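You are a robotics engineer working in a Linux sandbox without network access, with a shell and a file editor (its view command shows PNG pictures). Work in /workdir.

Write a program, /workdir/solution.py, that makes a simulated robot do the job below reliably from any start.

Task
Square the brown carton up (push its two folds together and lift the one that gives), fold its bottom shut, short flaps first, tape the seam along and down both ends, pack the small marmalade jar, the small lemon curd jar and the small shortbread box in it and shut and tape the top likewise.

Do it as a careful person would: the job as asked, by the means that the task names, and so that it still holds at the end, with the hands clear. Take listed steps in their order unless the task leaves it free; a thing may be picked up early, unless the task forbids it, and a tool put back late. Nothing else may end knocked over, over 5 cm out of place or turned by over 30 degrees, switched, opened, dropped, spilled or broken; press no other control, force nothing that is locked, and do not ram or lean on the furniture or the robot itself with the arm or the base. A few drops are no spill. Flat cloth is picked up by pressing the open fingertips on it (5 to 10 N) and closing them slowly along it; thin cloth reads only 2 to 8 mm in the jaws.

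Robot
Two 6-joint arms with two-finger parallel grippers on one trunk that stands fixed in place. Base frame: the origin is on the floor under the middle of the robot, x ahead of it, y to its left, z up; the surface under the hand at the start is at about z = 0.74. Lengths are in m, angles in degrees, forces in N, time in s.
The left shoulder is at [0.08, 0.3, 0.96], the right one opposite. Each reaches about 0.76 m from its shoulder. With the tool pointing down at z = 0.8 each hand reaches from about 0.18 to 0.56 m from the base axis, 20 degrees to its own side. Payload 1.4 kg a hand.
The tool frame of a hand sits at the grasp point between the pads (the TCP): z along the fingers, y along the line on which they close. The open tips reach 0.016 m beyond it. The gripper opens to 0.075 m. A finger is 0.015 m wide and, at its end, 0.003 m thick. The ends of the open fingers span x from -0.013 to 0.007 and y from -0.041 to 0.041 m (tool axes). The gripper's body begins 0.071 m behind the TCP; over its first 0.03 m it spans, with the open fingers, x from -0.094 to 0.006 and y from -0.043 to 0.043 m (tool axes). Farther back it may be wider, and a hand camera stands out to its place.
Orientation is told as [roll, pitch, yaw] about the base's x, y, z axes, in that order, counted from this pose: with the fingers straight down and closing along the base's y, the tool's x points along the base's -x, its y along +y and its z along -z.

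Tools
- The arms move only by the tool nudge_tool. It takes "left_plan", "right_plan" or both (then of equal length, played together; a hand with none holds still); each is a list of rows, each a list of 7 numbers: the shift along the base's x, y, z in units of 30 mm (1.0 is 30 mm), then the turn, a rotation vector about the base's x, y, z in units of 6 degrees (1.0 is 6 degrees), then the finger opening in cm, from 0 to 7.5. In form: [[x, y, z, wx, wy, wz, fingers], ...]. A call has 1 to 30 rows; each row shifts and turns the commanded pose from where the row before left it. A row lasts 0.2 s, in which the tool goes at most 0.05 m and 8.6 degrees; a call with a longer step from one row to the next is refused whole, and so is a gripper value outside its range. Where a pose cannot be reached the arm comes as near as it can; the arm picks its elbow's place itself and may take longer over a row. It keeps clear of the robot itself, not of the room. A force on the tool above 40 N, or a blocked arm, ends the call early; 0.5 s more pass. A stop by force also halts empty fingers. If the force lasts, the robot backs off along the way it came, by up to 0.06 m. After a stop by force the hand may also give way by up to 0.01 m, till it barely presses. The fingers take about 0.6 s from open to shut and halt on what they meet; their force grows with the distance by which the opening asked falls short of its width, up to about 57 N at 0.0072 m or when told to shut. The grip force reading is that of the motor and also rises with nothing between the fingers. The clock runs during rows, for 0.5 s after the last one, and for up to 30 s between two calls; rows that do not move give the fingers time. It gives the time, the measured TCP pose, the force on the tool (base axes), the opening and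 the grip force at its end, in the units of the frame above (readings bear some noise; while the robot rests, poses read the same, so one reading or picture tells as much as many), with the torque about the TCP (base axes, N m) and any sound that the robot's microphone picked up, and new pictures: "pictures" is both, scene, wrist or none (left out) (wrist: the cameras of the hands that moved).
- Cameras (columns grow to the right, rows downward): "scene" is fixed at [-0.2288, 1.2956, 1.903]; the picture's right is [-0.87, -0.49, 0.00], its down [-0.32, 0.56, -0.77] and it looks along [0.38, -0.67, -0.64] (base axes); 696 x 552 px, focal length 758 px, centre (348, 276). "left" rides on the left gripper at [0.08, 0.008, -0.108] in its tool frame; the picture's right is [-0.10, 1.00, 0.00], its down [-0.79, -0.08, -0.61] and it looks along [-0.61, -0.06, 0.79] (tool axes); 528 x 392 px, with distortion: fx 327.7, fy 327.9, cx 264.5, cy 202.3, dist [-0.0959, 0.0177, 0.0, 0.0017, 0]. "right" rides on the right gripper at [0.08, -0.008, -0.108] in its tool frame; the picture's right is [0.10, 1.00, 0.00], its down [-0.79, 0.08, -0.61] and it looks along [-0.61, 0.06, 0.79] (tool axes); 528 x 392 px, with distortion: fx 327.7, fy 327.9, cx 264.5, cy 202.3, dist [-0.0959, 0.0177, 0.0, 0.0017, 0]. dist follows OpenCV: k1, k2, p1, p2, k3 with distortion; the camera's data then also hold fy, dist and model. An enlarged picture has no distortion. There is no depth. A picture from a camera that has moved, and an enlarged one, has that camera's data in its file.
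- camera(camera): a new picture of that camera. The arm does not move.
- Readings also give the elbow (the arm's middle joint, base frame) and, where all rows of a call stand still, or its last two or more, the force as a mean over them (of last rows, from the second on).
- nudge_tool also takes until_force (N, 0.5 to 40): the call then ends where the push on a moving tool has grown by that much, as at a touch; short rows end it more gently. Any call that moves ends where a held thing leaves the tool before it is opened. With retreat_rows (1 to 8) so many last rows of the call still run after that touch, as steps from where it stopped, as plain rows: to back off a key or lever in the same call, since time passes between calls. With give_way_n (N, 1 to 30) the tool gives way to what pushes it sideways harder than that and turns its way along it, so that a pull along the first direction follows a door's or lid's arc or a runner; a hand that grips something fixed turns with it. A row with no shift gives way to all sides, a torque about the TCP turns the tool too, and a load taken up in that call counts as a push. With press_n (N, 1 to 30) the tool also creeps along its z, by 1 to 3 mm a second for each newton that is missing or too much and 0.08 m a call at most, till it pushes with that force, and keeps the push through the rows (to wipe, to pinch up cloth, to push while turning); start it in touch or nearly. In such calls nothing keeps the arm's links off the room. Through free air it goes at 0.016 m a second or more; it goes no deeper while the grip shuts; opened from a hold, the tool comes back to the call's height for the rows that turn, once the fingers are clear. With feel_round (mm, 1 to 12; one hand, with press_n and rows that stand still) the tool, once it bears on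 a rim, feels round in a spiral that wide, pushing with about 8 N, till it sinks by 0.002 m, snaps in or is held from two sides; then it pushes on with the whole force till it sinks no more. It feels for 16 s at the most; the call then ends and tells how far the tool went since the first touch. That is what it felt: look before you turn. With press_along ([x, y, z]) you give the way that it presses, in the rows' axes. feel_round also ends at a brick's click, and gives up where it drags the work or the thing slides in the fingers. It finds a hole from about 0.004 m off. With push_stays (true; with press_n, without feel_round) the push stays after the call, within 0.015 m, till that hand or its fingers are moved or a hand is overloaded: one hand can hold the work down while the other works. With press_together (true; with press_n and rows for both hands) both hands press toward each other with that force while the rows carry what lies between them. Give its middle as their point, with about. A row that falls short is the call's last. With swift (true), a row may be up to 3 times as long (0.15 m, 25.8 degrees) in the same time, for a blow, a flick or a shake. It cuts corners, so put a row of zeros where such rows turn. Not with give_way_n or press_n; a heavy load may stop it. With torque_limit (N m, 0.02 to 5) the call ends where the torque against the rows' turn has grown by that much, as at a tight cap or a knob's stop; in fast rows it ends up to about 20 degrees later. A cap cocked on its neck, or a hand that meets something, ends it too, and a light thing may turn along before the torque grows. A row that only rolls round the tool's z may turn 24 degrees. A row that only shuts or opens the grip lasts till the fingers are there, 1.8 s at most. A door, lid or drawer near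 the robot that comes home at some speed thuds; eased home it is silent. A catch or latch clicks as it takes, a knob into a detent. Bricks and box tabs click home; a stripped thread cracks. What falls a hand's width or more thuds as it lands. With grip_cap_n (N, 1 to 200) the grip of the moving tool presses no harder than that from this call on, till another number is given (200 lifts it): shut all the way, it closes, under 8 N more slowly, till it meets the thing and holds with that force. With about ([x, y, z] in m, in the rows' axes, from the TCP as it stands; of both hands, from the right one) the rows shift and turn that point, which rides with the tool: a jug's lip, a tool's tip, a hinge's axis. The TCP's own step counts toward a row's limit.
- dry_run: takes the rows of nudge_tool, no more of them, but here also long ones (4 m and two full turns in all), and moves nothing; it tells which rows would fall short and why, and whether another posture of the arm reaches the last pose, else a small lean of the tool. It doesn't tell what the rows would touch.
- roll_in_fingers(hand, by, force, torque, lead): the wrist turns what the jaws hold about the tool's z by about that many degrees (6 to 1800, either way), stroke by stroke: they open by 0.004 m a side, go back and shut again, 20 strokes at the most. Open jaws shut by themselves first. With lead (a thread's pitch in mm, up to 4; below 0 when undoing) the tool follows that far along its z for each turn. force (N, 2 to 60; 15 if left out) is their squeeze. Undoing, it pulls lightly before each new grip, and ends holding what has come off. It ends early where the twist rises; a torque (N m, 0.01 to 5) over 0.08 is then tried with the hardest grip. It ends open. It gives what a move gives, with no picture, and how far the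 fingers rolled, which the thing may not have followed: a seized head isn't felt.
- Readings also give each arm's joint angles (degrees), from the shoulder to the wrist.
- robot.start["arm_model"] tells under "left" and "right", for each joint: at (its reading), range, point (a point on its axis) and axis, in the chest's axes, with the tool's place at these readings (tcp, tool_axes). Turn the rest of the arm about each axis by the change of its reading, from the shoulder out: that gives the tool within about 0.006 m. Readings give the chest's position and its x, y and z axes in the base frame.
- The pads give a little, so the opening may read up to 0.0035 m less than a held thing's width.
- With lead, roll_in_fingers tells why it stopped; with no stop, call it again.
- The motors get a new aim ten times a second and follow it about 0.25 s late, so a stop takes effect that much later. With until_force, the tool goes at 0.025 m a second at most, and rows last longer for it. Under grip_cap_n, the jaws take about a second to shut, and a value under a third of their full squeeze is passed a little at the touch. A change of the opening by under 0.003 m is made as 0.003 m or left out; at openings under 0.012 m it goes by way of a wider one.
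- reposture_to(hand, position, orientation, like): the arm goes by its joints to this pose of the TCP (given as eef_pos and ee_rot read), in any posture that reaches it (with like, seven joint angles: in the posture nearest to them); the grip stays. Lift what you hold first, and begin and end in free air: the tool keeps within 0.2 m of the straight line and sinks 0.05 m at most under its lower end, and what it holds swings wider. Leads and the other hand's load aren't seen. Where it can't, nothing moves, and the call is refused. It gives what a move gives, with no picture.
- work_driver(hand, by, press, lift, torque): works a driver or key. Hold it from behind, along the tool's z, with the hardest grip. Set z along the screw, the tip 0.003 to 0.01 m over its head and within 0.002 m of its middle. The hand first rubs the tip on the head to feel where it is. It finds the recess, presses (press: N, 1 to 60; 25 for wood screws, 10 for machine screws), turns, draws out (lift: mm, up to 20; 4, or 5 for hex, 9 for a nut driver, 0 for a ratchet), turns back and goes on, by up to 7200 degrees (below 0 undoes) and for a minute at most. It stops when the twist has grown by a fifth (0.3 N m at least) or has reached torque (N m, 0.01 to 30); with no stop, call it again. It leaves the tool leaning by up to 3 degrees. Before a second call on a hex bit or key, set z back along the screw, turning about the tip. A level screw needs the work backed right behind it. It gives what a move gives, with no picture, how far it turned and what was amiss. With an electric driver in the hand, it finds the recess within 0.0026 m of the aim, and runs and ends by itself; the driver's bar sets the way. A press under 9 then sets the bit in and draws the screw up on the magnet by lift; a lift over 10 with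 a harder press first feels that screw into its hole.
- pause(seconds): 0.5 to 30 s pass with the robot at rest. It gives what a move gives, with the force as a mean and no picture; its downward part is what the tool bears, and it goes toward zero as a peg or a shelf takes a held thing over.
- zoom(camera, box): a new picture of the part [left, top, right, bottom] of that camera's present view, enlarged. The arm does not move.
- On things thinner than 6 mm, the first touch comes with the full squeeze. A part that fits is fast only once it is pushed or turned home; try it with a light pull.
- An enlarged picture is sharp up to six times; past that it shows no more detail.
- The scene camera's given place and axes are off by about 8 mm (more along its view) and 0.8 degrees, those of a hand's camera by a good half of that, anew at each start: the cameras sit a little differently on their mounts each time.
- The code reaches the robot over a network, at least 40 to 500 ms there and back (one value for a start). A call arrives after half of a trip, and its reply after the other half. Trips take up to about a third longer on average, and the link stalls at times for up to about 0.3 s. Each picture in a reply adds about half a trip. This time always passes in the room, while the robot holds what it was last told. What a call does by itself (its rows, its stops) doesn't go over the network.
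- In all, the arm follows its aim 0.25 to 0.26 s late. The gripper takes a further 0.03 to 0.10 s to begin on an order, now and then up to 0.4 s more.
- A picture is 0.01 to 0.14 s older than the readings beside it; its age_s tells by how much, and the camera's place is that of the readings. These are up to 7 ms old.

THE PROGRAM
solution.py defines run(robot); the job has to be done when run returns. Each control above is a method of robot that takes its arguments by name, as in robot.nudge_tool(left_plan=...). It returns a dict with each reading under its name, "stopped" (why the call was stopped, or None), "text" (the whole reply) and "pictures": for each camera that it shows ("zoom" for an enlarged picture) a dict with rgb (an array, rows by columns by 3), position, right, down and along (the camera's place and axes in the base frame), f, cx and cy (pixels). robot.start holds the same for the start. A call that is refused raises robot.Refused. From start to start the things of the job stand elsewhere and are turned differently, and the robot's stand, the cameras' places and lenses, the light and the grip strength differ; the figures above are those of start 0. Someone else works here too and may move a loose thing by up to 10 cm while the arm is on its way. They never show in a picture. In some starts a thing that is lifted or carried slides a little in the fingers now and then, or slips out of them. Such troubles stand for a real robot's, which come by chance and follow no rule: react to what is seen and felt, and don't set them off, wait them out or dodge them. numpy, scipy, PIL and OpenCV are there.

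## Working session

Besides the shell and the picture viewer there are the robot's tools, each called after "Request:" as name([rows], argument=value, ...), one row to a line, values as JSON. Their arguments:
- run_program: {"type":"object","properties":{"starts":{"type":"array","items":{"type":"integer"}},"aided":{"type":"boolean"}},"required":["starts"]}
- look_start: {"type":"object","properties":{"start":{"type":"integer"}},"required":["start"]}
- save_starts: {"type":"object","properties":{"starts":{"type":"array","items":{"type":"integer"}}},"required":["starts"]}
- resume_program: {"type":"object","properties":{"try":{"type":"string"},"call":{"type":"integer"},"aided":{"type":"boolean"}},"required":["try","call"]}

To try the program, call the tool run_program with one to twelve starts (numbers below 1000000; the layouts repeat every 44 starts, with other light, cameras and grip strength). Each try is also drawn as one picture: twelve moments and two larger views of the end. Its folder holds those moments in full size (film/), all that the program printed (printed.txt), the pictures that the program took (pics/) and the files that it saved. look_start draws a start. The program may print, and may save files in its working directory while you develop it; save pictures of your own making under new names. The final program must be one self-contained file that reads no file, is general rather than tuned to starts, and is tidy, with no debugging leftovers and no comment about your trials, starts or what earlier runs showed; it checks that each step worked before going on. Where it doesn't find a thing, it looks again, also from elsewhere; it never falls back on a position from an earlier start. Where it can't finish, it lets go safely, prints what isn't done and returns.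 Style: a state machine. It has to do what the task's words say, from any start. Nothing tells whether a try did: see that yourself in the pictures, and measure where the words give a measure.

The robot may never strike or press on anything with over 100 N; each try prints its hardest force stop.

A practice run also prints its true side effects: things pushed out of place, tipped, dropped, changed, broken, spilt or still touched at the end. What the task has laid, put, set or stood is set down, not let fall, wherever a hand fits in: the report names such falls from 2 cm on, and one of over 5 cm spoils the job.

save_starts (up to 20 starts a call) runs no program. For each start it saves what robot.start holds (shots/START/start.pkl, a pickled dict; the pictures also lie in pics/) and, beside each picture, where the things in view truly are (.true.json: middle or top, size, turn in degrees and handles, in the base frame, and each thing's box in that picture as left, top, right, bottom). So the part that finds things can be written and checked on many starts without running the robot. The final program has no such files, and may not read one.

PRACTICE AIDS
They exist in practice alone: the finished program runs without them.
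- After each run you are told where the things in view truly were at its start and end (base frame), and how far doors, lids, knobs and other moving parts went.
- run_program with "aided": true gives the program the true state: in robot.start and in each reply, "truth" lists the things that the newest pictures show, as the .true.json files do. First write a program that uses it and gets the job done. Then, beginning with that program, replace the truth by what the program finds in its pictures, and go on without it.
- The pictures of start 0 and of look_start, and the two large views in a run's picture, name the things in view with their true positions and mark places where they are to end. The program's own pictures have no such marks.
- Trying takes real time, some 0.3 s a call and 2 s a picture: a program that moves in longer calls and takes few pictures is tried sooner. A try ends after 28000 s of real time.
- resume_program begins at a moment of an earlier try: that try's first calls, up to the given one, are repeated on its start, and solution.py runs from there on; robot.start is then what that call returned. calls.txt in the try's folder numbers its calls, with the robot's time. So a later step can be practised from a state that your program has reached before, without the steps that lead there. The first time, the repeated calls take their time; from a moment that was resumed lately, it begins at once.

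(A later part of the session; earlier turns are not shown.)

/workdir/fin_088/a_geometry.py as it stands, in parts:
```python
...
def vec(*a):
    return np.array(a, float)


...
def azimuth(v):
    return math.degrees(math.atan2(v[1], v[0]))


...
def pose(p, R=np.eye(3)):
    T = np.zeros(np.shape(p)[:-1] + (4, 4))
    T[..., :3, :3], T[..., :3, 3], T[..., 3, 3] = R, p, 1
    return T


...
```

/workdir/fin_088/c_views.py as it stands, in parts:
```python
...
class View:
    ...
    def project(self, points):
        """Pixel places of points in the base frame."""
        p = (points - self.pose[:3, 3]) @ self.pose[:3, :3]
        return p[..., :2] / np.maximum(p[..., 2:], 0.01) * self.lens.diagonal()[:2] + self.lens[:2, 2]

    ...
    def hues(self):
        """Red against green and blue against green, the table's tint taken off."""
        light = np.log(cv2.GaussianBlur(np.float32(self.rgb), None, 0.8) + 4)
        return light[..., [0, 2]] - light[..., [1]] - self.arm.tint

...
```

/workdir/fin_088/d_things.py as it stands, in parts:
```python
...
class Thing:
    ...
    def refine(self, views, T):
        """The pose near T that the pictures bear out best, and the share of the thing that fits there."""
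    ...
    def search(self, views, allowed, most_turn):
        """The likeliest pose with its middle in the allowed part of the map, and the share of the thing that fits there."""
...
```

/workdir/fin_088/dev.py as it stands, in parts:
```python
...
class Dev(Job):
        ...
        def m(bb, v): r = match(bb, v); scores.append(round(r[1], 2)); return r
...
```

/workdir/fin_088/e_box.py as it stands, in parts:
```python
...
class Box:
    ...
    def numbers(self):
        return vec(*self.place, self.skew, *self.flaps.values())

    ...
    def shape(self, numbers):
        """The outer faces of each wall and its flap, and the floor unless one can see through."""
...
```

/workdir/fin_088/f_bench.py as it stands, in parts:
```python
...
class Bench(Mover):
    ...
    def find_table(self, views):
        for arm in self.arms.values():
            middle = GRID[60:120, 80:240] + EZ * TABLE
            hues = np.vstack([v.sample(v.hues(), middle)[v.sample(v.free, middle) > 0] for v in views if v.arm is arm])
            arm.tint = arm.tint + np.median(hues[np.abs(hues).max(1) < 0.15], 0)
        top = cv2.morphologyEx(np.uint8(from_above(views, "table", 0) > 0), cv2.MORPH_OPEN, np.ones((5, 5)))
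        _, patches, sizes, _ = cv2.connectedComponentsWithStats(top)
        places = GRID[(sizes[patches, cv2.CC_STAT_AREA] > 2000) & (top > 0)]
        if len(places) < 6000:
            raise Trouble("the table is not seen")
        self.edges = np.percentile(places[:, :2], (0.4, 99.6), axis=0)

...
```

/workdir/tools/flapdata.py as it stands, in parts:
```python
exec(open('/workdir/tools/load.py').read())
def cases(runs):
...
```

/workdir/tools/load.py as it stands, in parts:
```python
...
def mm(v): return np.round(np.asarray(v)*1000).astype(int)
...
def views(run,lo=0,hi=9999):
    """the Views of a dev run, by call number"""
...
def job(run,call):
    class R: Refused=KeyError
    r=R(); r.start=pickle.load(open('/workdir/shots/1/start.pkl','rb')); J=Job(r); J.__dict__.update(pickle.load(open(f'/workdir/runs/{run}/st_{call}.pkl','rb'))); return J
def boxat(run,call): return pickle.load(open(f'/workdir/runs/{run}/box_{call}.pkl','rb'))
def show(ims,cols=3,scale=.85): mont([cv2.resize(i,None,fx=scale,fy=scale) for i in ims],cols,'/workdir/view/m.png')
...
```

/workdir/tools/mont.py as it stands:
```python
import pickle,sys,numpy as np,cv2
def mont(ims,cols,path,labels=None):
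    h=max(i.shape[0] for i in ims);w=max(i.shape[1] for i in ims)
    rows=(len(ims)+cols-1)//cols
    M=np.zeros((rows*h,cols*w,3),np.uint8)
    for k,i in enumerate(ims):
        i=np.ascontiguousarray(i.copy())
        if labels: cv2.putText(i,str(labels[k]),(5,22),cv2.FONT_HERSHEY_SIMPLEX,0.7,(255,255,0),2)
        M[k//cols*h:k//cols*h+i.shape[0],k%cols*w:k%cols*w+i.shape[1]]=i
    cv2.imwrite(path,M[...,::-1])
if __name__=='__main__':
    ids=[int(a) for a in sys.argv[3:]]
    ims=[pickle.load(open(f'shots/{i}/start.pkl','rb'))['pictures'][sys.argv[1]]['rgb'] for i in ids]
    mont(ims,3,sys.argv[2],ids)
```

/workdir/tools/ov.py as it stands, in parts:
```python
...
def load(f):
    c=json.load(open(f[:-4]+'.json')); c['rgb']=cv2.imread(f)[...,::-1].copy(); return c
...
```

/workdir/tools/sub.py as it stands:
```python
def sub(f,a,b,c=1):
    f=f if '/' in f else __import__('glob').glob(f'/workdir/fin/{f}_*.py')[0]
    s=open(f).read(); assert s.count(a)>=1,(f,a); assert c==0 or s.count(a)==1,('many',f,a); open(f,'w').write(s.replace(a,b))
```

View /tmp/m.png

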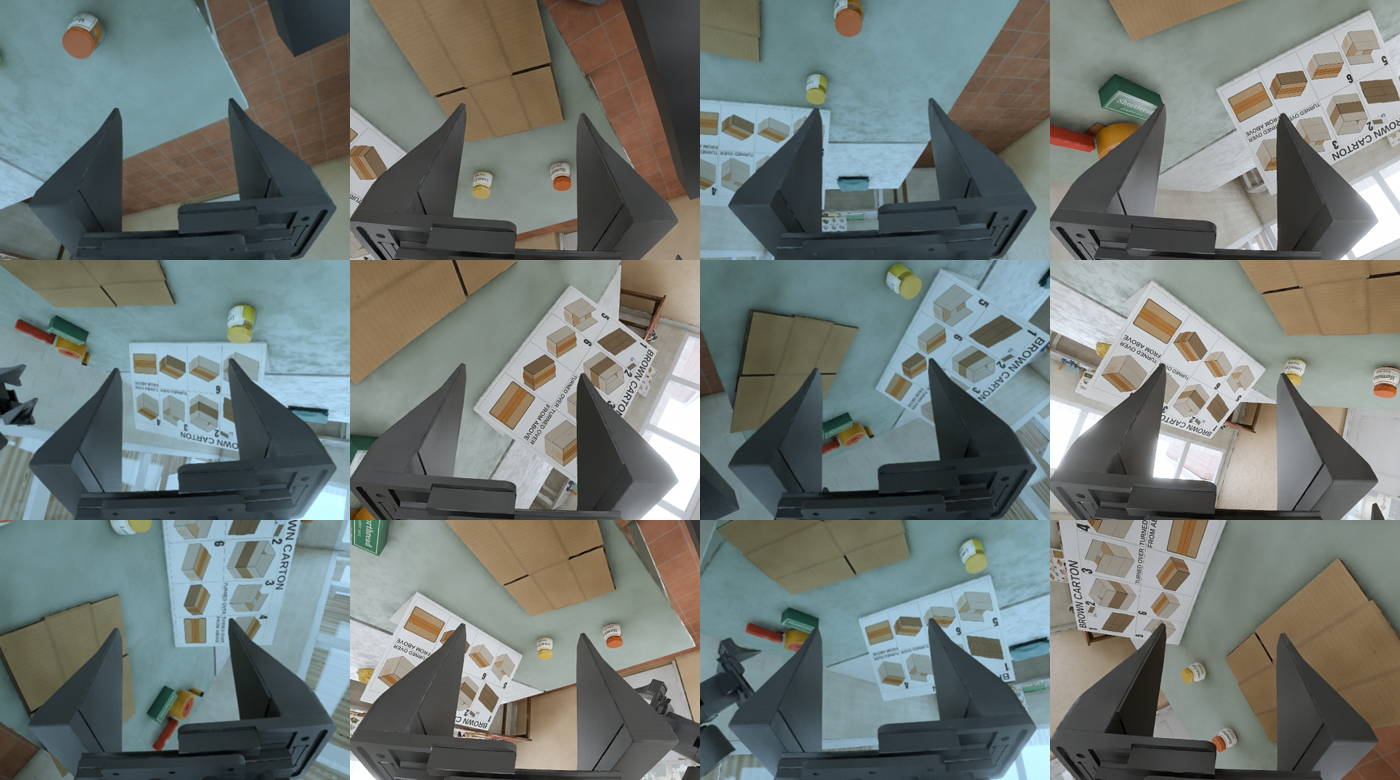

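```bash
cd /workdir && awk '/== c129 /{f=1} /== c290 /{f=0} f' runs/089_start63/log.txt | cut -c1-200 | grep -v "travel:\|set_down\|release\|lift:\|settle\|unpinch\|fingers" | sed 's/<<module>:74//; s/ | no truth//; s/| true.*//' 
```

```text
== c129 t205 real346 fold_right
   c131 t211 fold_right:1676 L[-4, -1, -6] a1 f[3, 2, 3] w50 
   c133 t213 fold_right:1681 L[1, -1, -5] a1 f[2, 3, 5] w2 
  BOX c134 exp[353, 1][-86, 4, 99, 0, 3, 0] est[350, 12][-87, 1, 90, 2, 3, 0]  sc[0.98] 2s
   c136 t219 fold_right:1688 R[-3, -5, -6] a2 f[-6, -4, 2] w0 
   c137 t222 fold_right:1689 L[1, -1, -4] a1 f[1, 1, 11] w2 
   c138 t224 fold_right:1690 R[2, 4, 3] a1 f[3, 4, 3] w0 
   c139 t226 fold_right:1693 L[-1, 1, -5] a1 f[-5, 4, 10] w3 
  BOX c141 exp[385, -50][-70, 1, 90, 88, 3, 40] est[381, -35][-66, 1, 90, 104, 4, 47]  sc[0.98] 6s
== c141 t228 real393 fold_long
   c143 t234 push:1706<fold_front:1710 L[2, 1, -6] a1 f[0, 3, 5] w2 R[-6, -1, -1] a1 f[-13, -4, 2] w0 
   c144 t236 push:1706<fold_front:1714 L[8, 7, -7] a3 f[-2, 2, 9] w2 R[-26, -13, -22] a8 f[-1, -1, 13] w0 
!! TROUBLE fold_long the front flap does not go down ['fold_long:1725', 'fold_front:1716']
== c148 t251 real435 take_stock
  BOX c151 exp[381, -35][-66, 1, 90, 104, 4, 47] est[383, -41][-68, 4, 90, 58, 12, 24]  sc[0.94] 6s
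== c151 t254 real441 fold_right
   c154 t260 fold_right:1676 L[-1, -2, 3] a1 f[-5, 5, 1] w50 
   c156 t265 fold_right:1681 L[4, 1, 5] a3 f[-7, -2, 2] w2 
  BOX c158 exp[370, 0][-85, 4, 90, 58, 12, 0] est[366, 17][-90, 2, 90, 70, 40, 0]  sc[0.97] 3s
   c162 t272 fold_right:1688 R[-22, -8, -12] a6 f[-12, -8, 6] w0 
   c163 t275 fold_right:1689 L[42, 37, 13] a12 f[9, 14, 14] w10 
   c164 t277 fold_right:1690 R[9, -3, 0] a2 f[2, 4, 3] w0 
   c165 t278 fold_right:1693 L[0, -8, 23] a5 f[-1, 4, 16] w4 
  BOX c169 exp[385, -50][-70, 2, 90, 88, 40, 40] est[428, -37][-65, 3, 90, 112, 0, 38]  sc[0.96, 0.94, 0.94] 14s
== c169 t283 real500 fold_long
   c173 t292 push:1706<fold_front:1710 L[-4, -6, 1] a2 f[3, 2, 8] w2 R[21, -1, -10] a4 f[-8, -4, -1] w0 
   c174 t294 push:1706<fold_front:1714 L[-2, -3, 1] a1 f[0, 0, 10] w2 R[-13, -16, -41] a8 f[2, 1, 7] w0 
!! TROUBLE fold_long the front flap does not go down ['fold_long:1725', 'fold_front:1716']
== c178 t309 real552 take_stock
  BOX c181 exp[428, -37][-65, 3, 90, 112, 0, 38] est[399, -42][-55, 9, 90, 104, 0, 29]  sc[0.93] 7s
== c181 t312 real558 fold_right
   c185 t319 fold_right:1676 L[2, 2, 5] a1 f[-4, 6, 2] w50 
   c187 t323 fold_right:1693 L[-1, -8, 16] a4 f[0, -3, 9] w3 
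  BOX c189 exp[385, -50][-70, 9, 90, 88, 0, 40] est[401, -55][-68, 8, 90, 73, 0, 36]  sc[0.93] 5s
== c189 t324 real580 fold_long
   c193 t332 push:1706<fold_front:1710 L[2, 2, 0] a1 f[3, 1, 8] w3 R[-8, 0, -3] a2 f[-13, -6, 2] w0 
   c194 t334 push:1706<fold_front:1714 L[2, 3, -2] a1 f[1, -1, 8] w2 R[8, 4, -2] a2 f[3, 0, 16] w0 
   c195 t335 fold_long:1727 L[7, -1, 4] a2 f[1, -3, -4] w2 
   c198 t338 fold_long:1729 L[3, 1, 4] a1 f[6, -3, -1] w30 
   c200 t342 fold_long:1732 L[2, 3, -2] a1 f[1, 1, 3] w46 
  TOUCH [-3.  0.  1.  0.  0.  0.  0. -0.]
   c203 t347 fold_long:1739 L[-3, 1, -2] a1 f[4, 0, 16] w46 R[11, 5, -1] a3 f[2, 1, 10] w0 
   c204 t349 fold_long:1742 R[5, -4, -2] a1 f[0, 2, -4] w0 
   c205 t350 fold_long:1743 L[3, 0, -3] a1 f[-3, 2, 12] w46 
  BOX c207 exp[398, -55][-67, 8, 90, 73, 90, 90] est[396, -43][-67, 4, 90, 53, 94, 73]  sc[0.94] 7s
== c207 t353 real648 take_gun
  FIND c209 tape gun [360, -420] -> [361, -414] 71 share 0.76 
   c215 t366 take_gun:1757 R[4, -4, -1] a1 f[1, 1, -9] w22 
== c216 t371 real690 tape
   c217 t372 tape:1777 R[1, 0, 2] a1 f[0, -2, 3] w22 
   c218 t374 tape:1780 R[-1, 3, 2] a1 f[12, -3, -4] w22 L[4, -1, -1] a0 f[-2, 4, 11] w46 
   c219 t379 tape:1784 R[-1, 3, -1] a2 f[2, -1, -11] w22 L[3, 0, -2] a1 f[1, 1, 13] w46  rip, rip 
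   c220 t382 tape:1787 R[1, 1, 0] a1 f[-1, -3, 6] w22 
   c221 t385 tape:1788 R[1, 1, -1] a1 f[-2, -7, 3] w22 
   c222 t386 tape:1792 R[1, -1, -2] a2 f[0, 2, -11] w22 
   c223 t391 tape:1787 R[4, -1, -3] a1 f[2, -3, 6] w22 
   c224 t394 tape:1788 R[8, -37, -50] a13 f[1, -13, -3] w22  snap 
!! TROUBLE tape the roller is not on the carton's top ['tape:1789']
   c225 t395 rise:1958<put_by:1949 R[2, -7, 11] a3 f[2, 1, -9] w22 
== c232 t412 real796 take_stock
  BOX c234 exp[396, -43][-67, 4, 90, 53, 94, 73] est[394, -43][-68, 4, 90, 52, 94, 71]  sc[0.94] 6s
== c234 t414 real802 take_gun
  FIND c236 tape gun [361, -414] -> [364, -416] 71 share 0.84 
   c240 t425 take_gun:1757 R[4, -2, -2] a1 f[0, 1, -9] w22 
== c241 t431 real841 tape
   c242 t432 tape:1777 R[0, -1, -2] a1 f[0, -2, 1] w22 
   c243 t434 tape:1780 R[-1, 4, -1] a1 f[13, -3, -6] w22 L[2, -1, -1] a1 f[-5, 5, 12] w46 
   c244 t439 tape:1784 R[-1, 3, -5] a2 f[3, 0, -12] w22 L[2, 1, -2] a1 f[-3, 1, 12] w46  rip, rip 
   c245 t442 tape:1787 R[0, 0, 0] a1 f[0, -3, 7] w22 
   c246 t444 tape:1788 R[2, -1, -3] a1 f[-2, -7, 5] w22 
   c247 t446 tape:1792 R[2, -3, -11] a1 f[0, 3, -12] w22 
   c248 t450 tape:1787 R[3, -2, -5] a1 f[2, -1, 6] w22 
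   c249 t454 tape:1788 R[3, -52, -76] a18 f[1, -15, -2] w22  snap 
!! TROUBLE tape the roller is not on the carton's top ['tape:1789']
   c250 t455 rise:1958<put_by:1949 R[2, -8, 7] a2 f[0, 1, -8] w22 
== c257 t472 real952 take_stock
  BOX c259 exp[394, -43][-68, 4, 90, 52, 94, 71] est[393, -43][-68, 4, 90, 51, 93, 72]  sc[0.94] 7s
== c259 t475 real958 take_gun
  FIND c261 tape gun [364, -416] -> [365, -416] 70 share 0.82 
   c265 t486 take_gun:1757 R[6, -3, -1] a2 f[1, 0, -10] w22 
== c266 t491 real994 tape
   c267 t492 tape:1777 R[0, -3, 3] a1 f[-1, -3, 2] w22 
   c270 t496 tape:1780 R[0, 4, 3] a1 f[12, -4, -5] w22 L[2, 0, -1] a1 f[-2, 4, 12] w46 
   c271 t501 tape:1784 R[-3, 7, 2] a3 f[-4, -5, -10] w22 L[1, 1, -2] a1 f[-2, 2, 14] w46 
   c272 t504 tape:1787 R[-1, 2, 2] a2 f[0, -2, 7] w22 
   c273 t507 tape:1788 R[-1, 1, -3] a0 f[-3, -7, 7] w22 
   c274 t508 tape:1792 R[-1, 2, -2] a1 f[-1, 2, -11] w22 
   c275 t513 tape:1787 R[0, -4, -1] a1 f[1, -2, 6] w22 
   c276 t516 tape:1788 R[3, -52, -80] a19 f[2, -14, -2] w22 
!! TROUBLE tape the roller is not on the carton's top ['tape:1789']
   c277 t518 rise:1958<put_by:1949 R[2, -8, 9] a3 f[2, 1, -9] w22 
== c287 t544 real1088 take_stock
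  BOX c290 exp[393, -43][-68, 4, 90, 51, 93, 72] est[392, -45][-73, 0, 90, 58, 57, 53]  sc[0.94] 6s
```

```bash
cd /workdir && sed -n 1,158p fin/e_box.py
```

```text
# ---------------------------------------------------------------- the squared carton

LONG, SHORT, FLAP = 0.102, 0.072, 0.071
TALL, LOW = 0.162, 0.0945
INWARD = {"left": EX, "right": -EX, "front": EY, "back": -EY}


class Box:
    """The squared carton. Its frame has x along the seam, z out of the end being worked on, and its origin between that end's hinges.

    It is TALL while it stands on its unfolded top flaps and LOW once its bottom is shut. Lying, it has its back wall uppermost.
    """

    def __init__(self, place, depth, lying, skew=0.0):
        self.place, self.depth, self.lying, self.skew = vec(*place), depth, lying, skew
        self.flaps = dict.fromkeys(INWARD, 0.0)
        self.creased, self.taped, self.strips, self.sealed = False, {"left": False, "right": False}, 0, False

    def numbers(self):
        return vec(*self.place, self.skew, *self.flaps.values())

    def take(self, numbers):
        self.place, self.skew, self.flaps = numbers[:3], numbers[3], dict(zip(INWARD, np.maximum(numbers[4:], 0)))

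    def swap_ends(self):
        """Count the left end as the right one, and the front as the back."""
        self.take(self.numbers()[[0, 1, 2, 3, 5, 4, 7, 6]] + 180 * np.eye(8)[2])
        self.taped = dict(zip(("right", "left"), (self.taped["left"], self.taped["right"])))

    def frame(self, place=None, skew=None):
        ground, skew = on_table(*(self.place if place is None else place)), self.skew if skew is None else skew
        return ground @ (pose(EZ * (0.002 + SHORT * cos(skew)), rot(EX, 90)) if self.lying else pose(EZ * self.depth))

    def back_frame(self):
        """The frame that it would have if it were pushed square with its back wall held."""
        return self.frame() @ pose(SHORT * vec(sin(self.skew), cos(self.skew) - 1, 0))

    def middle(self):
        return apply(self.frame(), EZ * (0.03 - self.depth / 2))

    def shape(self, numbers):
        """The outer faces of each wall and its flap, and the floor unless one can see through."""
        T, length, width = self.frame(numbers[:3], numbers[3]), EX * (LONG + 0.002), heading(90 - numbers[3]) * (SHORT + 0.002)
        faces = []
        for middle, half, sunk, angle in zip((-length, length, -width, width), (-width, width, length, -length), (0.004, 0.004, 0, 0), np.maximum(numbers[4:], 0)):
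            hinge = np.array([middle - half, middle + half]) - EZ * sunk
            flap = FLAP * (unit(vec(-half[1], half[0], 0)) * sin(angle) + EZ * cos(angle))
            faces += [np.vstack([hinge, hinge - EZ * (self.depth - sunk)]), np.vstack([hinge, hinge + flap])]
        floor = [np.vstack([faces[0][2:], faces[2][2:]])] * (self.depth == LOW or not self.lying)
        return [(apply(T, face), "card") for face in faces + floor]

    def blocks(self):
        half = vec(LONG + 0.002 + SHORT * abs(sin(self.skew)), SHORT + 0.002, 0)
        blocks = [block(self.frame(), -half - EZ * self.depth, half)]
        for (a, b, c, _), _ in self.shape(self.numbers())[1::2]:
            blocks.append(block(pose(a, aim(c - a, b - a)), (0, -0.003, 0), (norm(b - a), 0.003, FLAP)))
        return blocks

    def bare_length(self, views):
        """How much of the seam has, in all these pictures, the same colour as the card beside it."""
        along, contrasts = np.arange(-0.088, 0.089, 0.008), []
        points = apply(self.frame(), [[(x, y, 0.002) for x in along] for y in (-0.012, -0.008, 0.008, 0.012, -0.044, -0.038, 0.038, 0.044)])
        for view in views:
            light = np.log(view.sample(cv2.blur(view.rgb, (3, 3)), points) + 4)
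            contrasts.append(norm(np.median(light[:4], 0) - light[4:].mean(0), axis=1))
        return 0.008 * (np.max(contrasts, 0) < 0.06).sum()

    def match(self, views):
        """Bring its place, skew and flaps into line with the pictures. Gives the score and the share that fits."""
        numbers, _ = fit(views, self.shape, self.numbers(), (0.025, 0.025, 10, 0, 0, 0, 0, 0))
        if self.strips:
            numbers[4:] = 90
        elif not self.lying:
            for i, expected in zip(range(4, 8), self.flaps.values()):
                trials = [np.where(np.arange(8) == i, angle, numbers) for angle in (expected, *range(0, 101, 8))]
                numbers = max(trials, key=lambda trial: agreement(views, self.shape(trial))[0] - 4 * abs(trial[i] - expected))
        numbers, score = fit(views, self.shape, numbers, (0.008, 0.008, 4, 1, 0, 0, 0, 0) if self.strips else (0.008, 0.008, 4, 5, 6, 6, 6, 6))
        self.take(numbers)
        if self.creased:
            self.flaps["left"] = 90.0
        return score

    def touch_up(self, view):
        """Correct its place by a picture from a hand that is close to it."""
        numbers, (_, share) = fit([view], self.shape, self.numbers(), (0.008, 0.008, 2, 0, 0, 0, 0, 3))
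        if share > 0.85 and norm(numbers[:2] - self.place[:2]) < 0.025 and abs(numbers[2] - self.place[2]) < 6:
            self.take(numbers)


# ---------------------------------------------------------------- how the hands meet the carton, in its frame


def pushing(side, angle):
    """The direction in which a flap, folded by this angle, is pushed further."""
    return INWARD[side] * cos(angle) - EZ * sin(angle)


def on_flap(side, along, radius, angle, gap):
    """A point on a folded flap: so far along its hinge, so far from it, and so far off its outer face."""
    hinge = -INWARD[side] * vec(LONG, SHORT, 0) - EZ * 0.004 * abs(INWARD[side][0])
    return hinge + along + radius * pushing(side, angle - 90) - gap * pushing(side, angle)


def pinching(along, radius, slant, angle):
    """The pinch on the back flap, folded by this angle, for the hand on whose side the place `along` lies."""
    return pose(on_flap("back", EX * along, radius, angle, 0), rot(EX, angle) @ leaning(-np.sign(along) * EX, slant))


def on_short_flap(hand, angle, force=0.0, gap=0.0, along=0.0):
    """Shut fingertips on the short flap on this hand's side, so far from its middle toward the back wall."""
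    s, early = SIDE[hand], np.interp(angle, (55, 105), (1, 0))
    along = EY * (along - 0.005 * (1 - early))
    R = rot(EX, 5 + 5 * early) @ leaning(s * heading(s * (12 + 8 * early)), np.interp(angle, (0, 90, 138), (52, 46, 31)))
    return tip(on_flap(hand, along, 0.058, angle, 0.006 + gap), R), force * pushing(hand, angle)


def creasing(angle, force=0.0, aside=0 * EZ):
    """One fingertip on the left flap and the other outside the left wall, so that the flap can be squeezed right round."""
    p = on_flap("left", -0.04 * EY, np.interp(angle, (110, 150), (0.048, 0.044)), angle, 0.003)
    opening = p[0] + LONG + np.interp(angle, (105, 135, 165), (0.021, 0.009, 0.002))
    return tip(p - EX * opening / 2 + aside, leaning(EY, 3)), -EZ * force, round(opening * 100, 2)


def on_front_flap(angle, force=0.0, gap=0.0):
    return tip(on_flap("front", 0.01 * EX, np.interp(angle, (33, 60, 90), (0.054, 0.048, 0.036)), angle, 0.006 + gap), leaning(heading(150), 50)), force * pushing("front", angle)


def across_seam(angle, roll=0.0, slant=52.0, gap=0.0):
    """One fingertip on the back flap; with that flap down, the other lies on the front flap."""
    R = rot(EX, roll) @ leaning(EX, slant)
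    return tip(on_flap("back", -0.062 * EX, 0.05, angle, 0.0035 + gap) - R[:, 1] * 0.0245, R)


def round_corner(hand, bearing, diagonal, height, gap, cramp):
    """Open fingertips on both sides of an upright corner, about the carton's foot, with the left hand at this bearing."""
    s = SIDE[hand]
    own, mirror = 90 + s * (bearing - 90), vec(1, s, 1)
    swing = np.interp(own, (43, 65, 90, 137), (30, 12, 0, -20 - 8 * cramp))
    p = heading(own + s * diagonal) * 0.1277 + heading(own) * gap - heading(own - swing) * 0.03
    return tip(p * mirror + EZ * height, leaning(-heading(own + swing) * mirror, np.interp(own, (90, 137), (41, 41 - 5 * cramp))))


def on_end_corner(hand, angle, gap, back, cramp):
    """Open fingertips on both sides of a front corner of the tall carton, about its foot, when it has rolled away by this angle."""
    inward = SIDE[hand] * EX
    p = inward * (0.0204 - LONG - 0.002 - gap) + EY * (0.014 - SHORT - back) + EZ * 0.035
    bearing = np.interp(angle, (0, 45), (43 - 6 * cramp, 43))
    T = tip(p, leaning(sin(bearing) * EY + cos(bearing) * inward, np.interp(angle, (0, 90), (50 - 4 * cramp, 100))))
    return shifted(turned(T, 0 * EZ, EX, -angle), EZ * (0.082 * cos(angle) + 0.074 * sin(angle) + 0.005 * sin(2 * angle)))


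ROLLER = vec(0.1415, -0.0505, 0.029)
CARRYING_GRIPS = [pose(vec(-0.08, -0.016, 0.029), leaning(EX, pitch)) for pitch in (0, 12, 24)]
TAPING_GRIP = pose(vec(-0.045, -0.016, 0.029), leaning(-EX, 0))
```

```bash
cd /workdir && cat > /tmp/v.py <<'EOF'
exec(open('/workdir/tools/load.py').read())
run=sys.argv[1]; cs=list(map(int,sys.argv[2:])); V=views(run,min(cs)-3,max(cs)); ims=[]
for c in cs:
    b=boxat(run,c)['box']
    for n in [k for k in V if c-1<=k<=c]:
        v=V[n]; P=np.vstack([v.project(x) for x,_ in b.shape(b.numbers())]); m=(P.min(0)+P.max(0))/2; r=110+max(0,(P.max(0)-P.min(0)).max()/2-100)
        M=np.float32([[230/r,0,230-m[0]*230/r],[0,230/r,230-m[1]*230/r]]); im=cv2.warpAffine(v.rgb,M,(460,460),flags=cv2.INTER_CUBIC)
        im=np.uint8(np.clip(im*(150/np.median(im[im>0])),0,255)); im=cv2.rotate(im,cv2.ROTATE_180)
        cv2.putText(im,f'{n} {v.hand}',(5,20),0,.6,(255,255,0),2); ims.append(im)
show(ims,3,1)
EOF
cp /tmp/v.py tools/vb.py; python3 tools/vb.py 089_start63 134 141 151 189 207
```

```text
(no output)
```

View /workdir/view/m.png

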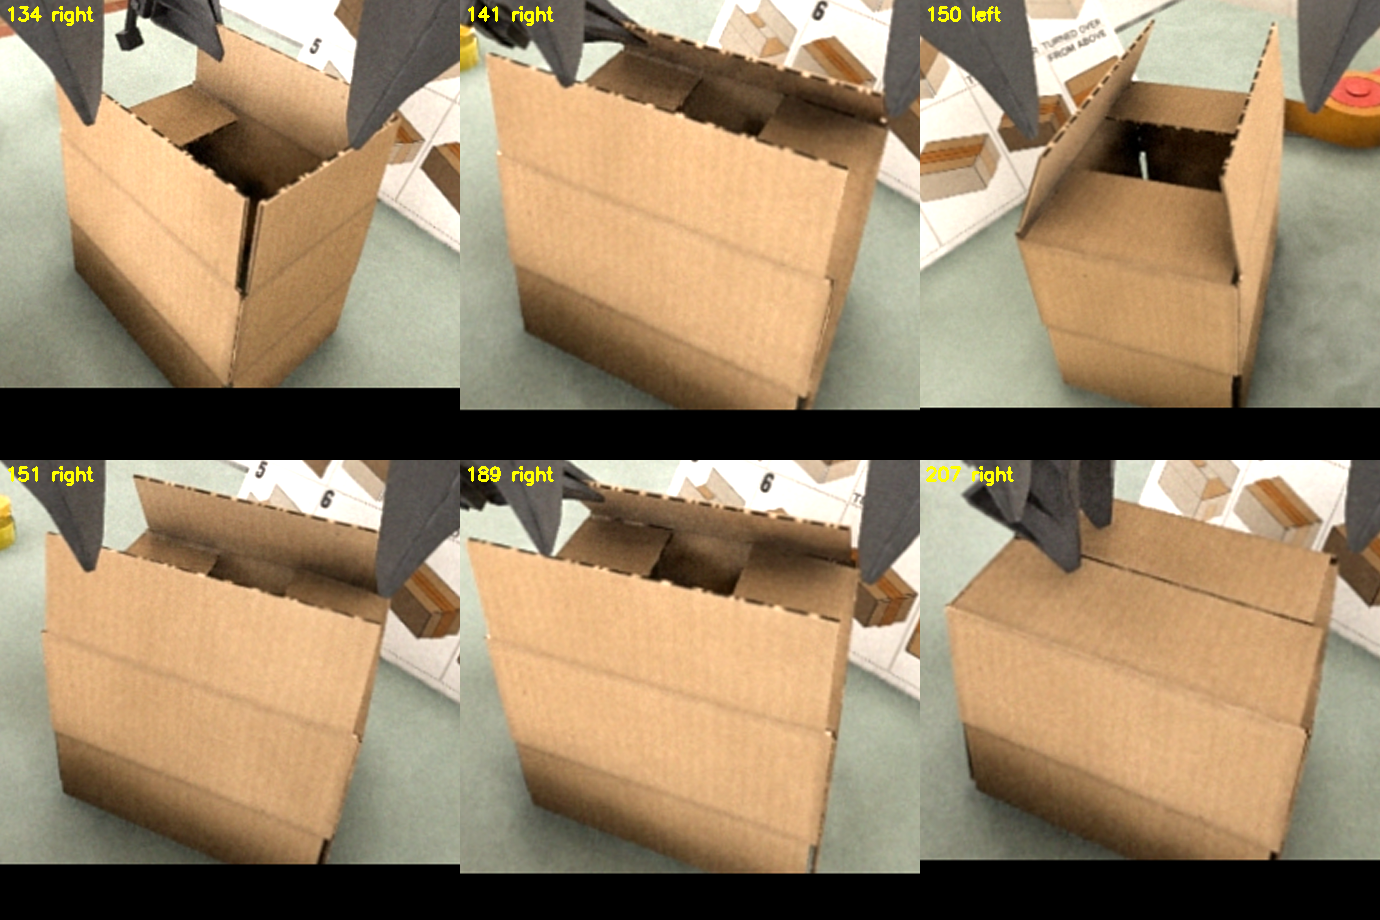

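```bash
cd /workdir && sed -n '/def fold_long/,/eased_off = /p' fin_083/g_job.py; grep -n -A1 "def on_front_flap" fin_083/e_box.py; for r in 083_start36 083_start34 083_start22 083_start42 089_start55 089_start75 089_start63; do echo "--- $r"; awk '/^== .* fold_long/{print p; f=1; n=0} /BOX/{p=$0} f&&/fold_long:|fold_front/&&/ R\[/&&n<(index($0,"fold_front")?4:1){print; n++} /TROUBLE/{print} /^== .* take_/{f=0}' runs/$r/log.txt | sed 's/<<module>:74//; s/push:[0-9]*<//; s/exp.*est/est/; s/sc\[.*wall/wall/' | cut -c1-170; done
```

```text
    def fold_long(self):
        """Fold the front flap down with the right hand, then the back flap with the left, which ends up holding both."""
        box, frame = self.box, self.box.frame()
        first = max(0.0, box.flaps["front"] - 8)
        self.travel(grip=0, settle=0.003, right=frame @ on_front_flap(first, gap=0.02)[0])
        pushes = placed(frame, [on_front_flap(a, np.interp(a, (0, 15, 30, 75, 90), (0, 3, 5, 9, 12))) for a in np.linspace(first, 90, 7)])
        hold, across = self.goal("left"), frame[:3, 1]

        def braced(T, push):
            force = -0.8 * across * (push @ across)
            return hold, np.r_[force - EZ * 7, np.cross((tip_of(T) - tip_of(hold)) * LEVEL, force)]

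        self.move(step=0.012, left=[braced(*push) for push in pushes], right=pushes)
        if abs(self.miss("right")[2]) > 0.014:
            raise Trouble("the front flap does not go down")
        eased_off = self.pinch_frame @ pinching(-0.085, 0.05, 74, 25)
118:def on_front_flap(angle, force=0.0, gap=0.0):
119-    return tip(on_flap("front", 0.01 * EX, np.interp(angle, (30, 90), (0.054, 0.043)), angle, 0.006 + gap), leaning(heading(150), 50)), force * pushing("front", angle)
--- 083_start36
  BOX c175 est[340, -59][-73, -2, 94, 90, 1, 43]  wall 87.3 {'l': 92.3, 'r': 88.4, 'f': -1.3, 'b': 41.9}
   c176 t283 travel:562<fold_long:1690 R[0, -1, -2] a1 f[0, 1, 4] w0 
  BOX c398 est[354, -56][-75, -6, 104, 87, 0, 46]  wall 87.3 {'l': 83.4, 'r': 90.6, 'f': -0.8, 'b': 43.7}
   c399 t715 travel:562<fold_long:1690 R[-2, -2, -5] a1 f[0, 2, 4] w0 
!! TROUBLE fold_long the front flap does not go down ['fold_long:1700']
  BOX c416 est[384, -44][-62, 3, 98, 101, 8, 27]  wall 87.1 {'l': 75.9, 'r': 90.4, 'f': 0.1, 'b': 23.7}
   c417 t755 travel:562<fold_long:1690 R[2, -5, -2] a2 f[0, 2, 4] w0 
!! TROUBLE fold_long stopped in row 14 (left hand): the arm was blocked ['fold_long:1698', 'move:537', 'send:1971', 'send:515']
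  BOX c436 est[374, -32][-68, -2, 97, 92, 0, 50]  wall 87.2 {'l': 83.6, 'r': 90.3, 'f': 1.5, 'b': 45.2}
   c437 t796 travel:562<fold_long:1690 R[-3, -1, -5] a1 f[0, 2, 4] w0 
--- 083_start34
  BOX c155 est[377, -42][-72, -1, 94, 91, 3, 41]  wall 88.9 {'l': 89.4, 'r': 87.0, 'f': -1.3, 'b': 43.0}
   c156 t255 travel:562<fold_long:1690 R[-2, 1, -1] a0 f[0, 0, 3] w0 
!! TROUBLE fold_long the front flap does not go down ['fold_long:1700']
  BOX c205 est[366, -43][-73, 2, 103, 91, 12, 42]  wall 87.2 {'l': 96.2, 'r': 88.5, 'f': 6.6, 'b': 43.3}
   c206 t351 travel:562<fold_long:1690 R[-2, -3, -4] a1 f[4, 4, 2] w0 
  BOX c432 est[374, -48][-74, -3, 97, 89, 1, 44]  wall 87.4 {'l': 83.4, 'r': 92.8, 'f': -1.4, 'b': 43.2}
   c433 t779 travel:562<fold_long:1690 R[-5, -1, -2] a1 f[-2, 1, 5] w0 
!! TROUBLE fold_long the front flap does not go down ['fold_long:1700']
  BOX c462 est[384, -38][-73, -3, 99, 89, 2, 45]  wall 87.2 {'l': 83.5, 'r': 92.3, 'f': -1.2, 'b': 44.2}
   c463 t840 travel:562<fold_long:1690 R[0, 0, 0] a0 f[-1, 1, 4] w0 
!! TROUBLE fold_long the front flap does not go down ['fold_long:1700']
  BOX c488 est[389, -35][-72, -2, 100, 90, 0, 46]  wall 87.6 {'l': 84.0, 'r': 92.2, 'f': -1.5, 'b': 44.9}
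   c489 t897 travel:562<fold_long:1690 R[1, 2, 2] a1 f[-2, 1, 4] w0 
!! TROUBLE fold_long the front flap does not go down ['fold_long:1700']
  BOX c515 est[385, -38][-72, -2, 99, 90, 9, 44]  wall 89.4 {'l': 85.6, 'r': 92.2, 'f': 5.3, 'b': 44.4}
   c516 t951 travel:562<fold_long:1690 R[-3, -2, -4] a2 f[-1, 2, 4] w0 
!! TROUBLE tape the tape has not taken on the carton's top ['tape:1778']
!! TROUBLE fold_right the left hand has not got the flap ['fold_right:1665', 'pinch:1580']
  BOX c590 est[377, -43][-73, -1, 93, 91, 53, 45]  wall 89.4 {'l': 87.0, 'r': 91.9, 'f': 48.7, 'b': 43.5}
   c591 t1111 travel:562<fold_long:1690 R[-2, 0, -2] a1 f[-2, 1, 4] w0 
--- 083_start22
!! TROUBLE make_room the lemon curd jar is not held right ['make_room:1470', 'shift:1268', 'lift:1473', 'lift:1228']
!! TROUBLE make_room the lemon curd jar has been moved ['make_room:1470', 'shift:1268', 'lift:1473', 'lift:1219']
  BOX c162 est[368, -42][-70, -2, 101, 90, 2, 45]  wall 89.4 {'l': 93.4, 'r': 86.7, 'f': -1.4, 'b': 44.0}
   c163 t320 travel:562<fold_long:1690 R[-3, -2, -4] a1 f[-1, 1, 4] w0 
  BOX c393 est[371, -45][-72, -2, 98, 90, 0, 48]  wall 88.0 {'l': 84.4, 'r': 95.8, 'f': -1.5, 'b': 45.1}
   c394 t807 travel:562<fold_long:1690 R[-2, 1, 1] a1 f[-1, 2, 4] w0 
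--- 083_start42
  BOX c220 est[381, -46][-71, 0, 102, 91, 5, 45]  wall 87.3 {'l': 92.5, 'r': 88.5, 'f': -0.8, 'b': 44.6}
   c221 t387 travel:562<fold_long:1690 R[1, 0, 2] a0 f[-1, 2, 4] w0 
  BOX c450 est[375, -45][-74, -5, 109, 89, 0, 46]  wall 87.6 {'l': 83.9, 'r': 96.1, 'f': -1.4, 'b': 44.7}
   c451 t862 travel:562<fold_long:1690 R[-3, 1, -1] a1 f[-1, 1, 4] w0 
--- 089_start55
  BOX c143 est[388, -41][-71, -2, 90, 90, 0, 48]  sc[0.97] 7s | no truth
   c144 t231 travel:562<fold_front:1708 R[1, 0, 1] a0 f[-2, 2, 4] w0 
   c145 t233 fold_front:1710 L[1, 2, -6] a1 f[5, 0, 8] w3 R[1, 1, 5] a1 f[-12, -3, 2] w0 
   c146 t235 fold_front:1714 L[2, 3, -6] a2 f[2, -1, 8] w3 R[0, -1, -4] a1 f[0, 1, 12] w0 
  BOX c387 est[379, -42][-73, -2, 90, 94, 0, 47]  sc[0.93] 7s | no truth
   c388 t664 travel:562<fold_front:1708 R[-7, 1, -5] a1 f[-1, 1, 4] w0 
   c390 t667 fold_front:1710 L[-8, -4, -3] a2 f[3, 3, 12] w3 R[-3, 0, -2] a1 f[-13, -3, 3] w0 
   c391 t669 fold_front:1714 L[-7, -2, -2] a1 f[0, 3, 12] w3 R[-1, -1, -5] a1 f[0, 1, 14] w0 
--- 089_start75
!! TROUBLE make_room stopped in row 1 (left hand): the force on the tool passed its limit at 44 N (the readings are from after the stop) ['make_room:1481', 'shift:1279', 
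!! TROUBLE make_room the lemon curd jar has been moved ['make_room:1481', 'shift:1279', 'lift:1484', 'lift:1230']
  BOX c178 est[385, -56][-71, 2, 90, 92, 4, 44]  sc[0.97] 5s | no truth
   c179 t272 travel:562<fold_front:1708 R[-2, 0, -2] a1 f[0, 0, 5] w0 
   c180 t274 fold_front:1710 L[6, -1, -4] a2 f[1, 4, 5] w2 R[-2, 1, -2] a0 f[-14, -4, 1] w0 
   c181 t276 fold_front:1714 L[11, 3, -4] a4 f[-1, 2, 6] w2 R[-31, -17, -35] a9 f[-2, -1, 8] w0 
!! TROUBLE fold_long the front flap does not go down ['fold_long:1725', 'fold_front:1716']
  BOX c205 est[390, -44][-71, 0, 90, 90, 12, 44]  sc[0.98] 7s | no truth
   c206 t325 travel:562<fold_front:1708 R[0, -2, -2] a1 f[0, 3, 4] w0 
   c208 t328 fold_front:1710 L[4, 0, 1] a2 f[4, 1, 10] w2 R[1, 2, 4] a1 f[-13, -2, 2] w0 
   c209 t330 fold_front:1714 L[5, 1, 1] a2 f[2, -1, 8] w2 R[0, 2, 1] a2 f[0, 0, 14] w0 
  BOX c449 est[376, -56][-74, -1, 90, 96, 1, 45]  sc[0.96] 7s | no truth
   c450 t768 travel:562<fold_front:1708 R[-5, -1, -3] a1 f[-2, 2, 6] w0 
   c452 t770 fold_front:1710 L[-8, -4, -1] a2 f[4, 5, 8] w2 R[0, 1, 2] a1 f[-15, -3, 3] w0 
   c453 t772 fold_front:1714 L[-6, -2, -1] a1 f[0, 1, 11] w2 R[0, 2, -2] a2 f[0, 2, 14] w0 
--- 089_start63
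  BOX c141 est[381, -35][-66, 1, 90, 104, 4, 47]  sc[0.98] 6s | no truth
   c142 t232 travel:562<fold_front:1708 R[0, 1, 2] a0 f[-1, 1, 5] w0 
   c143 t234 fold_front:1710 L[2, 1, -6] a1 f[0, 3, 5] w2 R[-6, -1, -1] a1 f[-13, -4, 2] w0 
   c144 t236 fold_front:1714 L[8, 7, -7] a3 f[-2, 2, 9] w2 R[-26, -13, -22] a8 f[-1, -1, 13] w0 
!! TROUBLE fold_long the front flap does not go down ['fold_long:1725', 'fold_front:1716']
  BOX c169 est[428, -37][-65, 3, 90, 112, 0, 38]  sc[0.96, 0.94, 0.94] 14s | no truth
   c170 t289 travel:562<fold_front:1708 R[13, 2, 10] a5 f[0, 1, 6] w0 
   c173 t292 fold_front:1710 L[-4, -6, 1] a2 f[3, 2, 8] w2 R[21, -1, -10] a4 f[-8, -4, -1] w0 
   c174 t294 fold_front:1714 L[-2, -3, 1] a1 f[0, 0, 10] w2 R[-13, -16, -41] a8 f[2, 1, 7] w0 
!! TROUBLE fold_long the front flap does not go down ['fold_long:1725', 'fold_front:1716']
  BOX c189 est[401, -55][-68, 8, 90, 73, 0, 36]  sc[0.93] 5s | no truth
   c190 t328 travel:562<fold_front:1708 R[-1, -4, -3] a1 f[-1, 2, 5] w0 
   c193 t332 fold_front:1710 L[2, 2, 0] a1 f[3, 1, 8] w3 R[-8, 0, -3] a2 f[-13, -6, 2] w0 
   c194 t334 fold_front:1714 L[2, 3, -2] a1 f[1, -1, 8] w2 R[8, 4, -2] a2 f[3, 0, 16] w0 
!! TROUBLE tape the roller is not on the carton's top ['tape:1789']
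!! TROUBLE tape the roller is not on the carton's top ['tape:1789']
!! TROUBLE tape the roller is not on the carton's top ['tape:1789']
  BOX c307 est[381, -47][-72, 0, 90, 98, 57, 43]  sc[0.98] 7s | no truth
   c308 t582 travel:562<fold_front:1708 R[-3, -6, -7] a2 f[0, 1, 4] w0 
   c311 t585 fold_front:1714 L[-4, -3, -1] a1 f[-1, 2, 9] w2 R[5, 3, -1] a3 f[1, 1, 15] w0 
  BOX c537 est[372, -42][-74, -3, 90, 89, 2, 44]  sc[0.97] 6s | no truth
   c538 t1008 travel:562<fold_front:1708 R[-5, -6, -6] a2 f[-2, 2, 5] w0 
   c541 t1012 fold_front:1710 L[-11, -3, -6] a2 f[4, 2, 9] w2 R[-7, -2, -3] a1 f[-14, -5, 4] w0 
   c542 t1014 fold_front:1714 L[-6, 1, -6] a1 f[1, 0, 11] w2 R[-38, -20, -34] a9 f[-3, 0, 10] w0 
!! TROUBLE fold_long the front flap does not go down ['fold_long:1725', 'fold_front:1716']
  BOX c568 est[382, -42][-73, -4, 90, 91, 4, 46]  sc[0.97] 6s | no truth
   c569 t1069 travel:562<fold_front:1708 R[1, -5, 1] a1 f[-2, 1, 5] w0 
   c572 t1072 fold_front:1710 L[-6, -2, -3] a0 f[4, 0, 10] w2 R[-3, -4, -3] a0 f[-15, -4, 4] w0 
   c573 t1074 fold_front:1714 L[-2, 2, -3] a1 f[0, -1, 7] w2 R[-34, -22, -34] a10 f[-3, 1, 9] w0 
!! TROUBLE fold_long the front flap does not go down ['fold_long:1725', 'fold_front:1716']
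  BOX c599 est[385, -40][-73, -4, 90, 88, 4, 46]  sc[0.97] 5s | no truth
   c600 t1129 travel:562<fold_front:1708 R[2, -3, 3] a1 f[-1, 0, 5] w0 
   c603 t1133 fold_front:1710 L[-5, -1, -2] a0 f[4, 1, 6] w2 R[-6, -3, -7] a1 f[-14, -4, 3] w0 
   c604 t1135 fold_front:1714 L[-2, 1, -3] a1 f[1, 0, 11] w2 R[-37, -24, -37] a10 f[-1, 0, 7] w0 
!! TROUBLE fold_long the front flap does not go down ['fold_long:1725', 'fold_front:1716']
  BOX c629 est[386, -37][-72, -3, 90, 90, 8, 47]  sc[0.97] 7s | no truth
   c630 t1189 travel:562<fold_front:1708 R[-4, -7, -3] a2 f[-2, 1, 4] w0 
   c633 t1193 fold_front:1710 L[-5, -4, -1] a1 f[4, 1, 11] w2 R[-1, 1, -1] a2 f[-15, -6, 4] w0 
   c634 t1195 fold_front:1714 L[-2, -1, -1] a1 f[1, 1, 11] w2 R[-37, -22, -36] a9 f[-3, 1, 9] w0 
!! TROUBLE fold_long the front flap does not go down ['fold_long:1725', 'fold_front:1716']
```

```bash
cd /workdir && grep -n "tint" fin/*.py | cut -c1-170 && cat > /tmp/e3.py <<'EOF'
exec(open('/workdir/tools/sub.py').read())
sub('f','''            arm.tint = arm.tint + np.median(hues[np.abs(hues).max(1) < 0.15], 0)
''','''            tint = vec(np.percentile(hues[:, 0], 30), np.percentile(hues[:, 1], 65))
            for within in (0.15, 0.1):
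                tint = np.median(hues[np.abs(hues - tint).max(1) < within], 0)
            arm.tint = arm.tint + tint
''')
EOF
python3 /tmp/e3.py; cat > tools/sv.py <<'EOF'
exec(open('/workdir/tools/load.py').read())
for run in sys.argv[1:]:
    V=list(views(run,0,31).values()); J=job(run,0); 
    for v in V: v.arm=J.arms[v.hand]
    t0=J.arms['left'].tint.copy(); t=time.time(); J.find_table(V)
    print(run,'tint',[(a.tint-t0).round(3) for a in J.arms.values()],J.edges.ravel())
    for th in (J.flat,J.leaflet,J.gun,*J.items):
        ok=J.search(th,V); print('  ',th.name,ok, ok and (mm(th.pose[:2,3]),round(azimuth(th.pose[:3,0])),round(th.refine(V,th.pose)[1],2)))
EOF
python3 tools/sv.py 089_start49 & python3 tools/sv.py 089_start63; wait
```

```text
fin/b_motion.py:30:        self.offset, self.mount_error, self.tint = np.zeros(6), np.eye(4), vec(-0.03, -0.1)
fin/c_views.py:62:        """Red against green and blue against green, the table's tint taken off."""
fin/c_views.py:64:        return light[..., [0, 2]] - light[..., [1]] - self.arm.tint
fin/dev.py:49:        v = super().view(hand); v.n = s.robot.calls; s.shots.append((v.n, hand, v.pose, v.lens, v.q, np.packbits(v.free), v.arm.tint))
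fin/f_bench.py:85:            arm.tint = arm.tint + np.median(hues[np.abs(hues).max(1) < 0.15], 0)
089_start49 tint [array([-0.221,  0.129]), array([-0.04,  0.04])] [ 0.195 -0.54   0.94   0.585]
   carton True (array([322, -66]), -18, 0.76)
   leaflet True (array([714,  12]), -6, 0.3)
   tape gun False False
   shortbread box True (array([ 541, -323]), 8, 0.35)
   lemon curd jar True (array([307,  22]), 0, 0.43)
   marmalade jar False False
089_start63 tint [array([ 0.01 , -0.022]), array([ 0.01 , -0.006])] [ 0.16  -0.795  0.94   0.645]
   carton True (array([392,  89]), 80, 0.84)
   leaflet True (array([651, -39]), 0, 0.58)
   tape gun True (array([ 451, -378]), 11, 0.47)
   shortbread box True (array([ 278, -138]), 45, 0.31)
   lemon curd jar True (array([432, 381]), 0, 0.49)
   marmalade jar True (array([243, 243]), 0, 0.72)
```

Request:
save_starts(starts=[1000,1001,1002,1003,1004,1005,1006,1007,1008,1009,1010,1011,1012,1013,1014,1015,1016,1017,1018,1019])

```text
shots/1000: start.pkl, pics/000_scene.true.json, pics/000_right.true.json, pics/000_left.true.json
shots/1001: start.pkl, pics/000_scene.true.json, pics/000_right.true.json, pics/000_left.true.json
shots/1002: start.pkl, pics/000_scene.true.json, pics/000_right.true.json, pics/000_left.true.json
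shots/1003: start.pkl, pics/000_scene.true.json, pics/000_right.true.json, pics/000_left.true.json
shots/1004: start.pkl, pics/000_scene.true.json, pics/000_right.true.json, pics/000_left.true.json
shots/1005: start.pkl, pics/000_scene.true.json, pics/000_right.true.json, pics/000_left.true.json
shots/1006: start.pkl, pics/000_scene.true.json, pics/000_right.true.json, pics/000_left.true.json
shots/1007: start.pkl, pics/000_scene.true.json, pics/000_right.true.json, pics/000_left.true.json
shots/1008: start.pkl, pics/000_scene.true.json, pics/000_right.true.json, pics/000_left.true.json
shots/1009: start.pkl, pics/000_scene.true.json, pics/000_right.true.json, pics/000_left.true.json
shots/1010: start.pkl, pics/000_scene.true.json, pics/000_right.true.json, pics/000_left.true.json
shots/1011: start.pkl, pics/000_scene.true.json, pics/000_right.true.json, pics/000_left.true.json
shots/1012: start.pkl, pics/000_scene.true.json, pics/000_right.true.json, pics/000_left.true.json
shots/1013: start.pkl, pics/000_scene.true.json, pics/000_right.true.json, pics/000_left.true.json
shots/1014: start.pkl, pics/000_scene.true.json, pics/000_right.true.json, pics/000_left.true.json
shots/1015: start.pkl, pics/000_scene.true.json, pics/000_right.true.json, pics/000_left.true.json
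shots/1016: start.pkl, pics/000_scene.true.json, pics/000_right.true.json, pics/000_left.true.json
shots/1017: start.pkl, pics/000_scene.true.json, pics/000_right.true.json, pics/000_left.true.json
shots/1018: start.pkl, pics/000_scene.true.json, pics/000_right.true.json, pics/000_left.true.json
shots/1019: start.pkl, pics/000_scene.true.json, pics/000_right.true.json, pics/000_left.true.json
```

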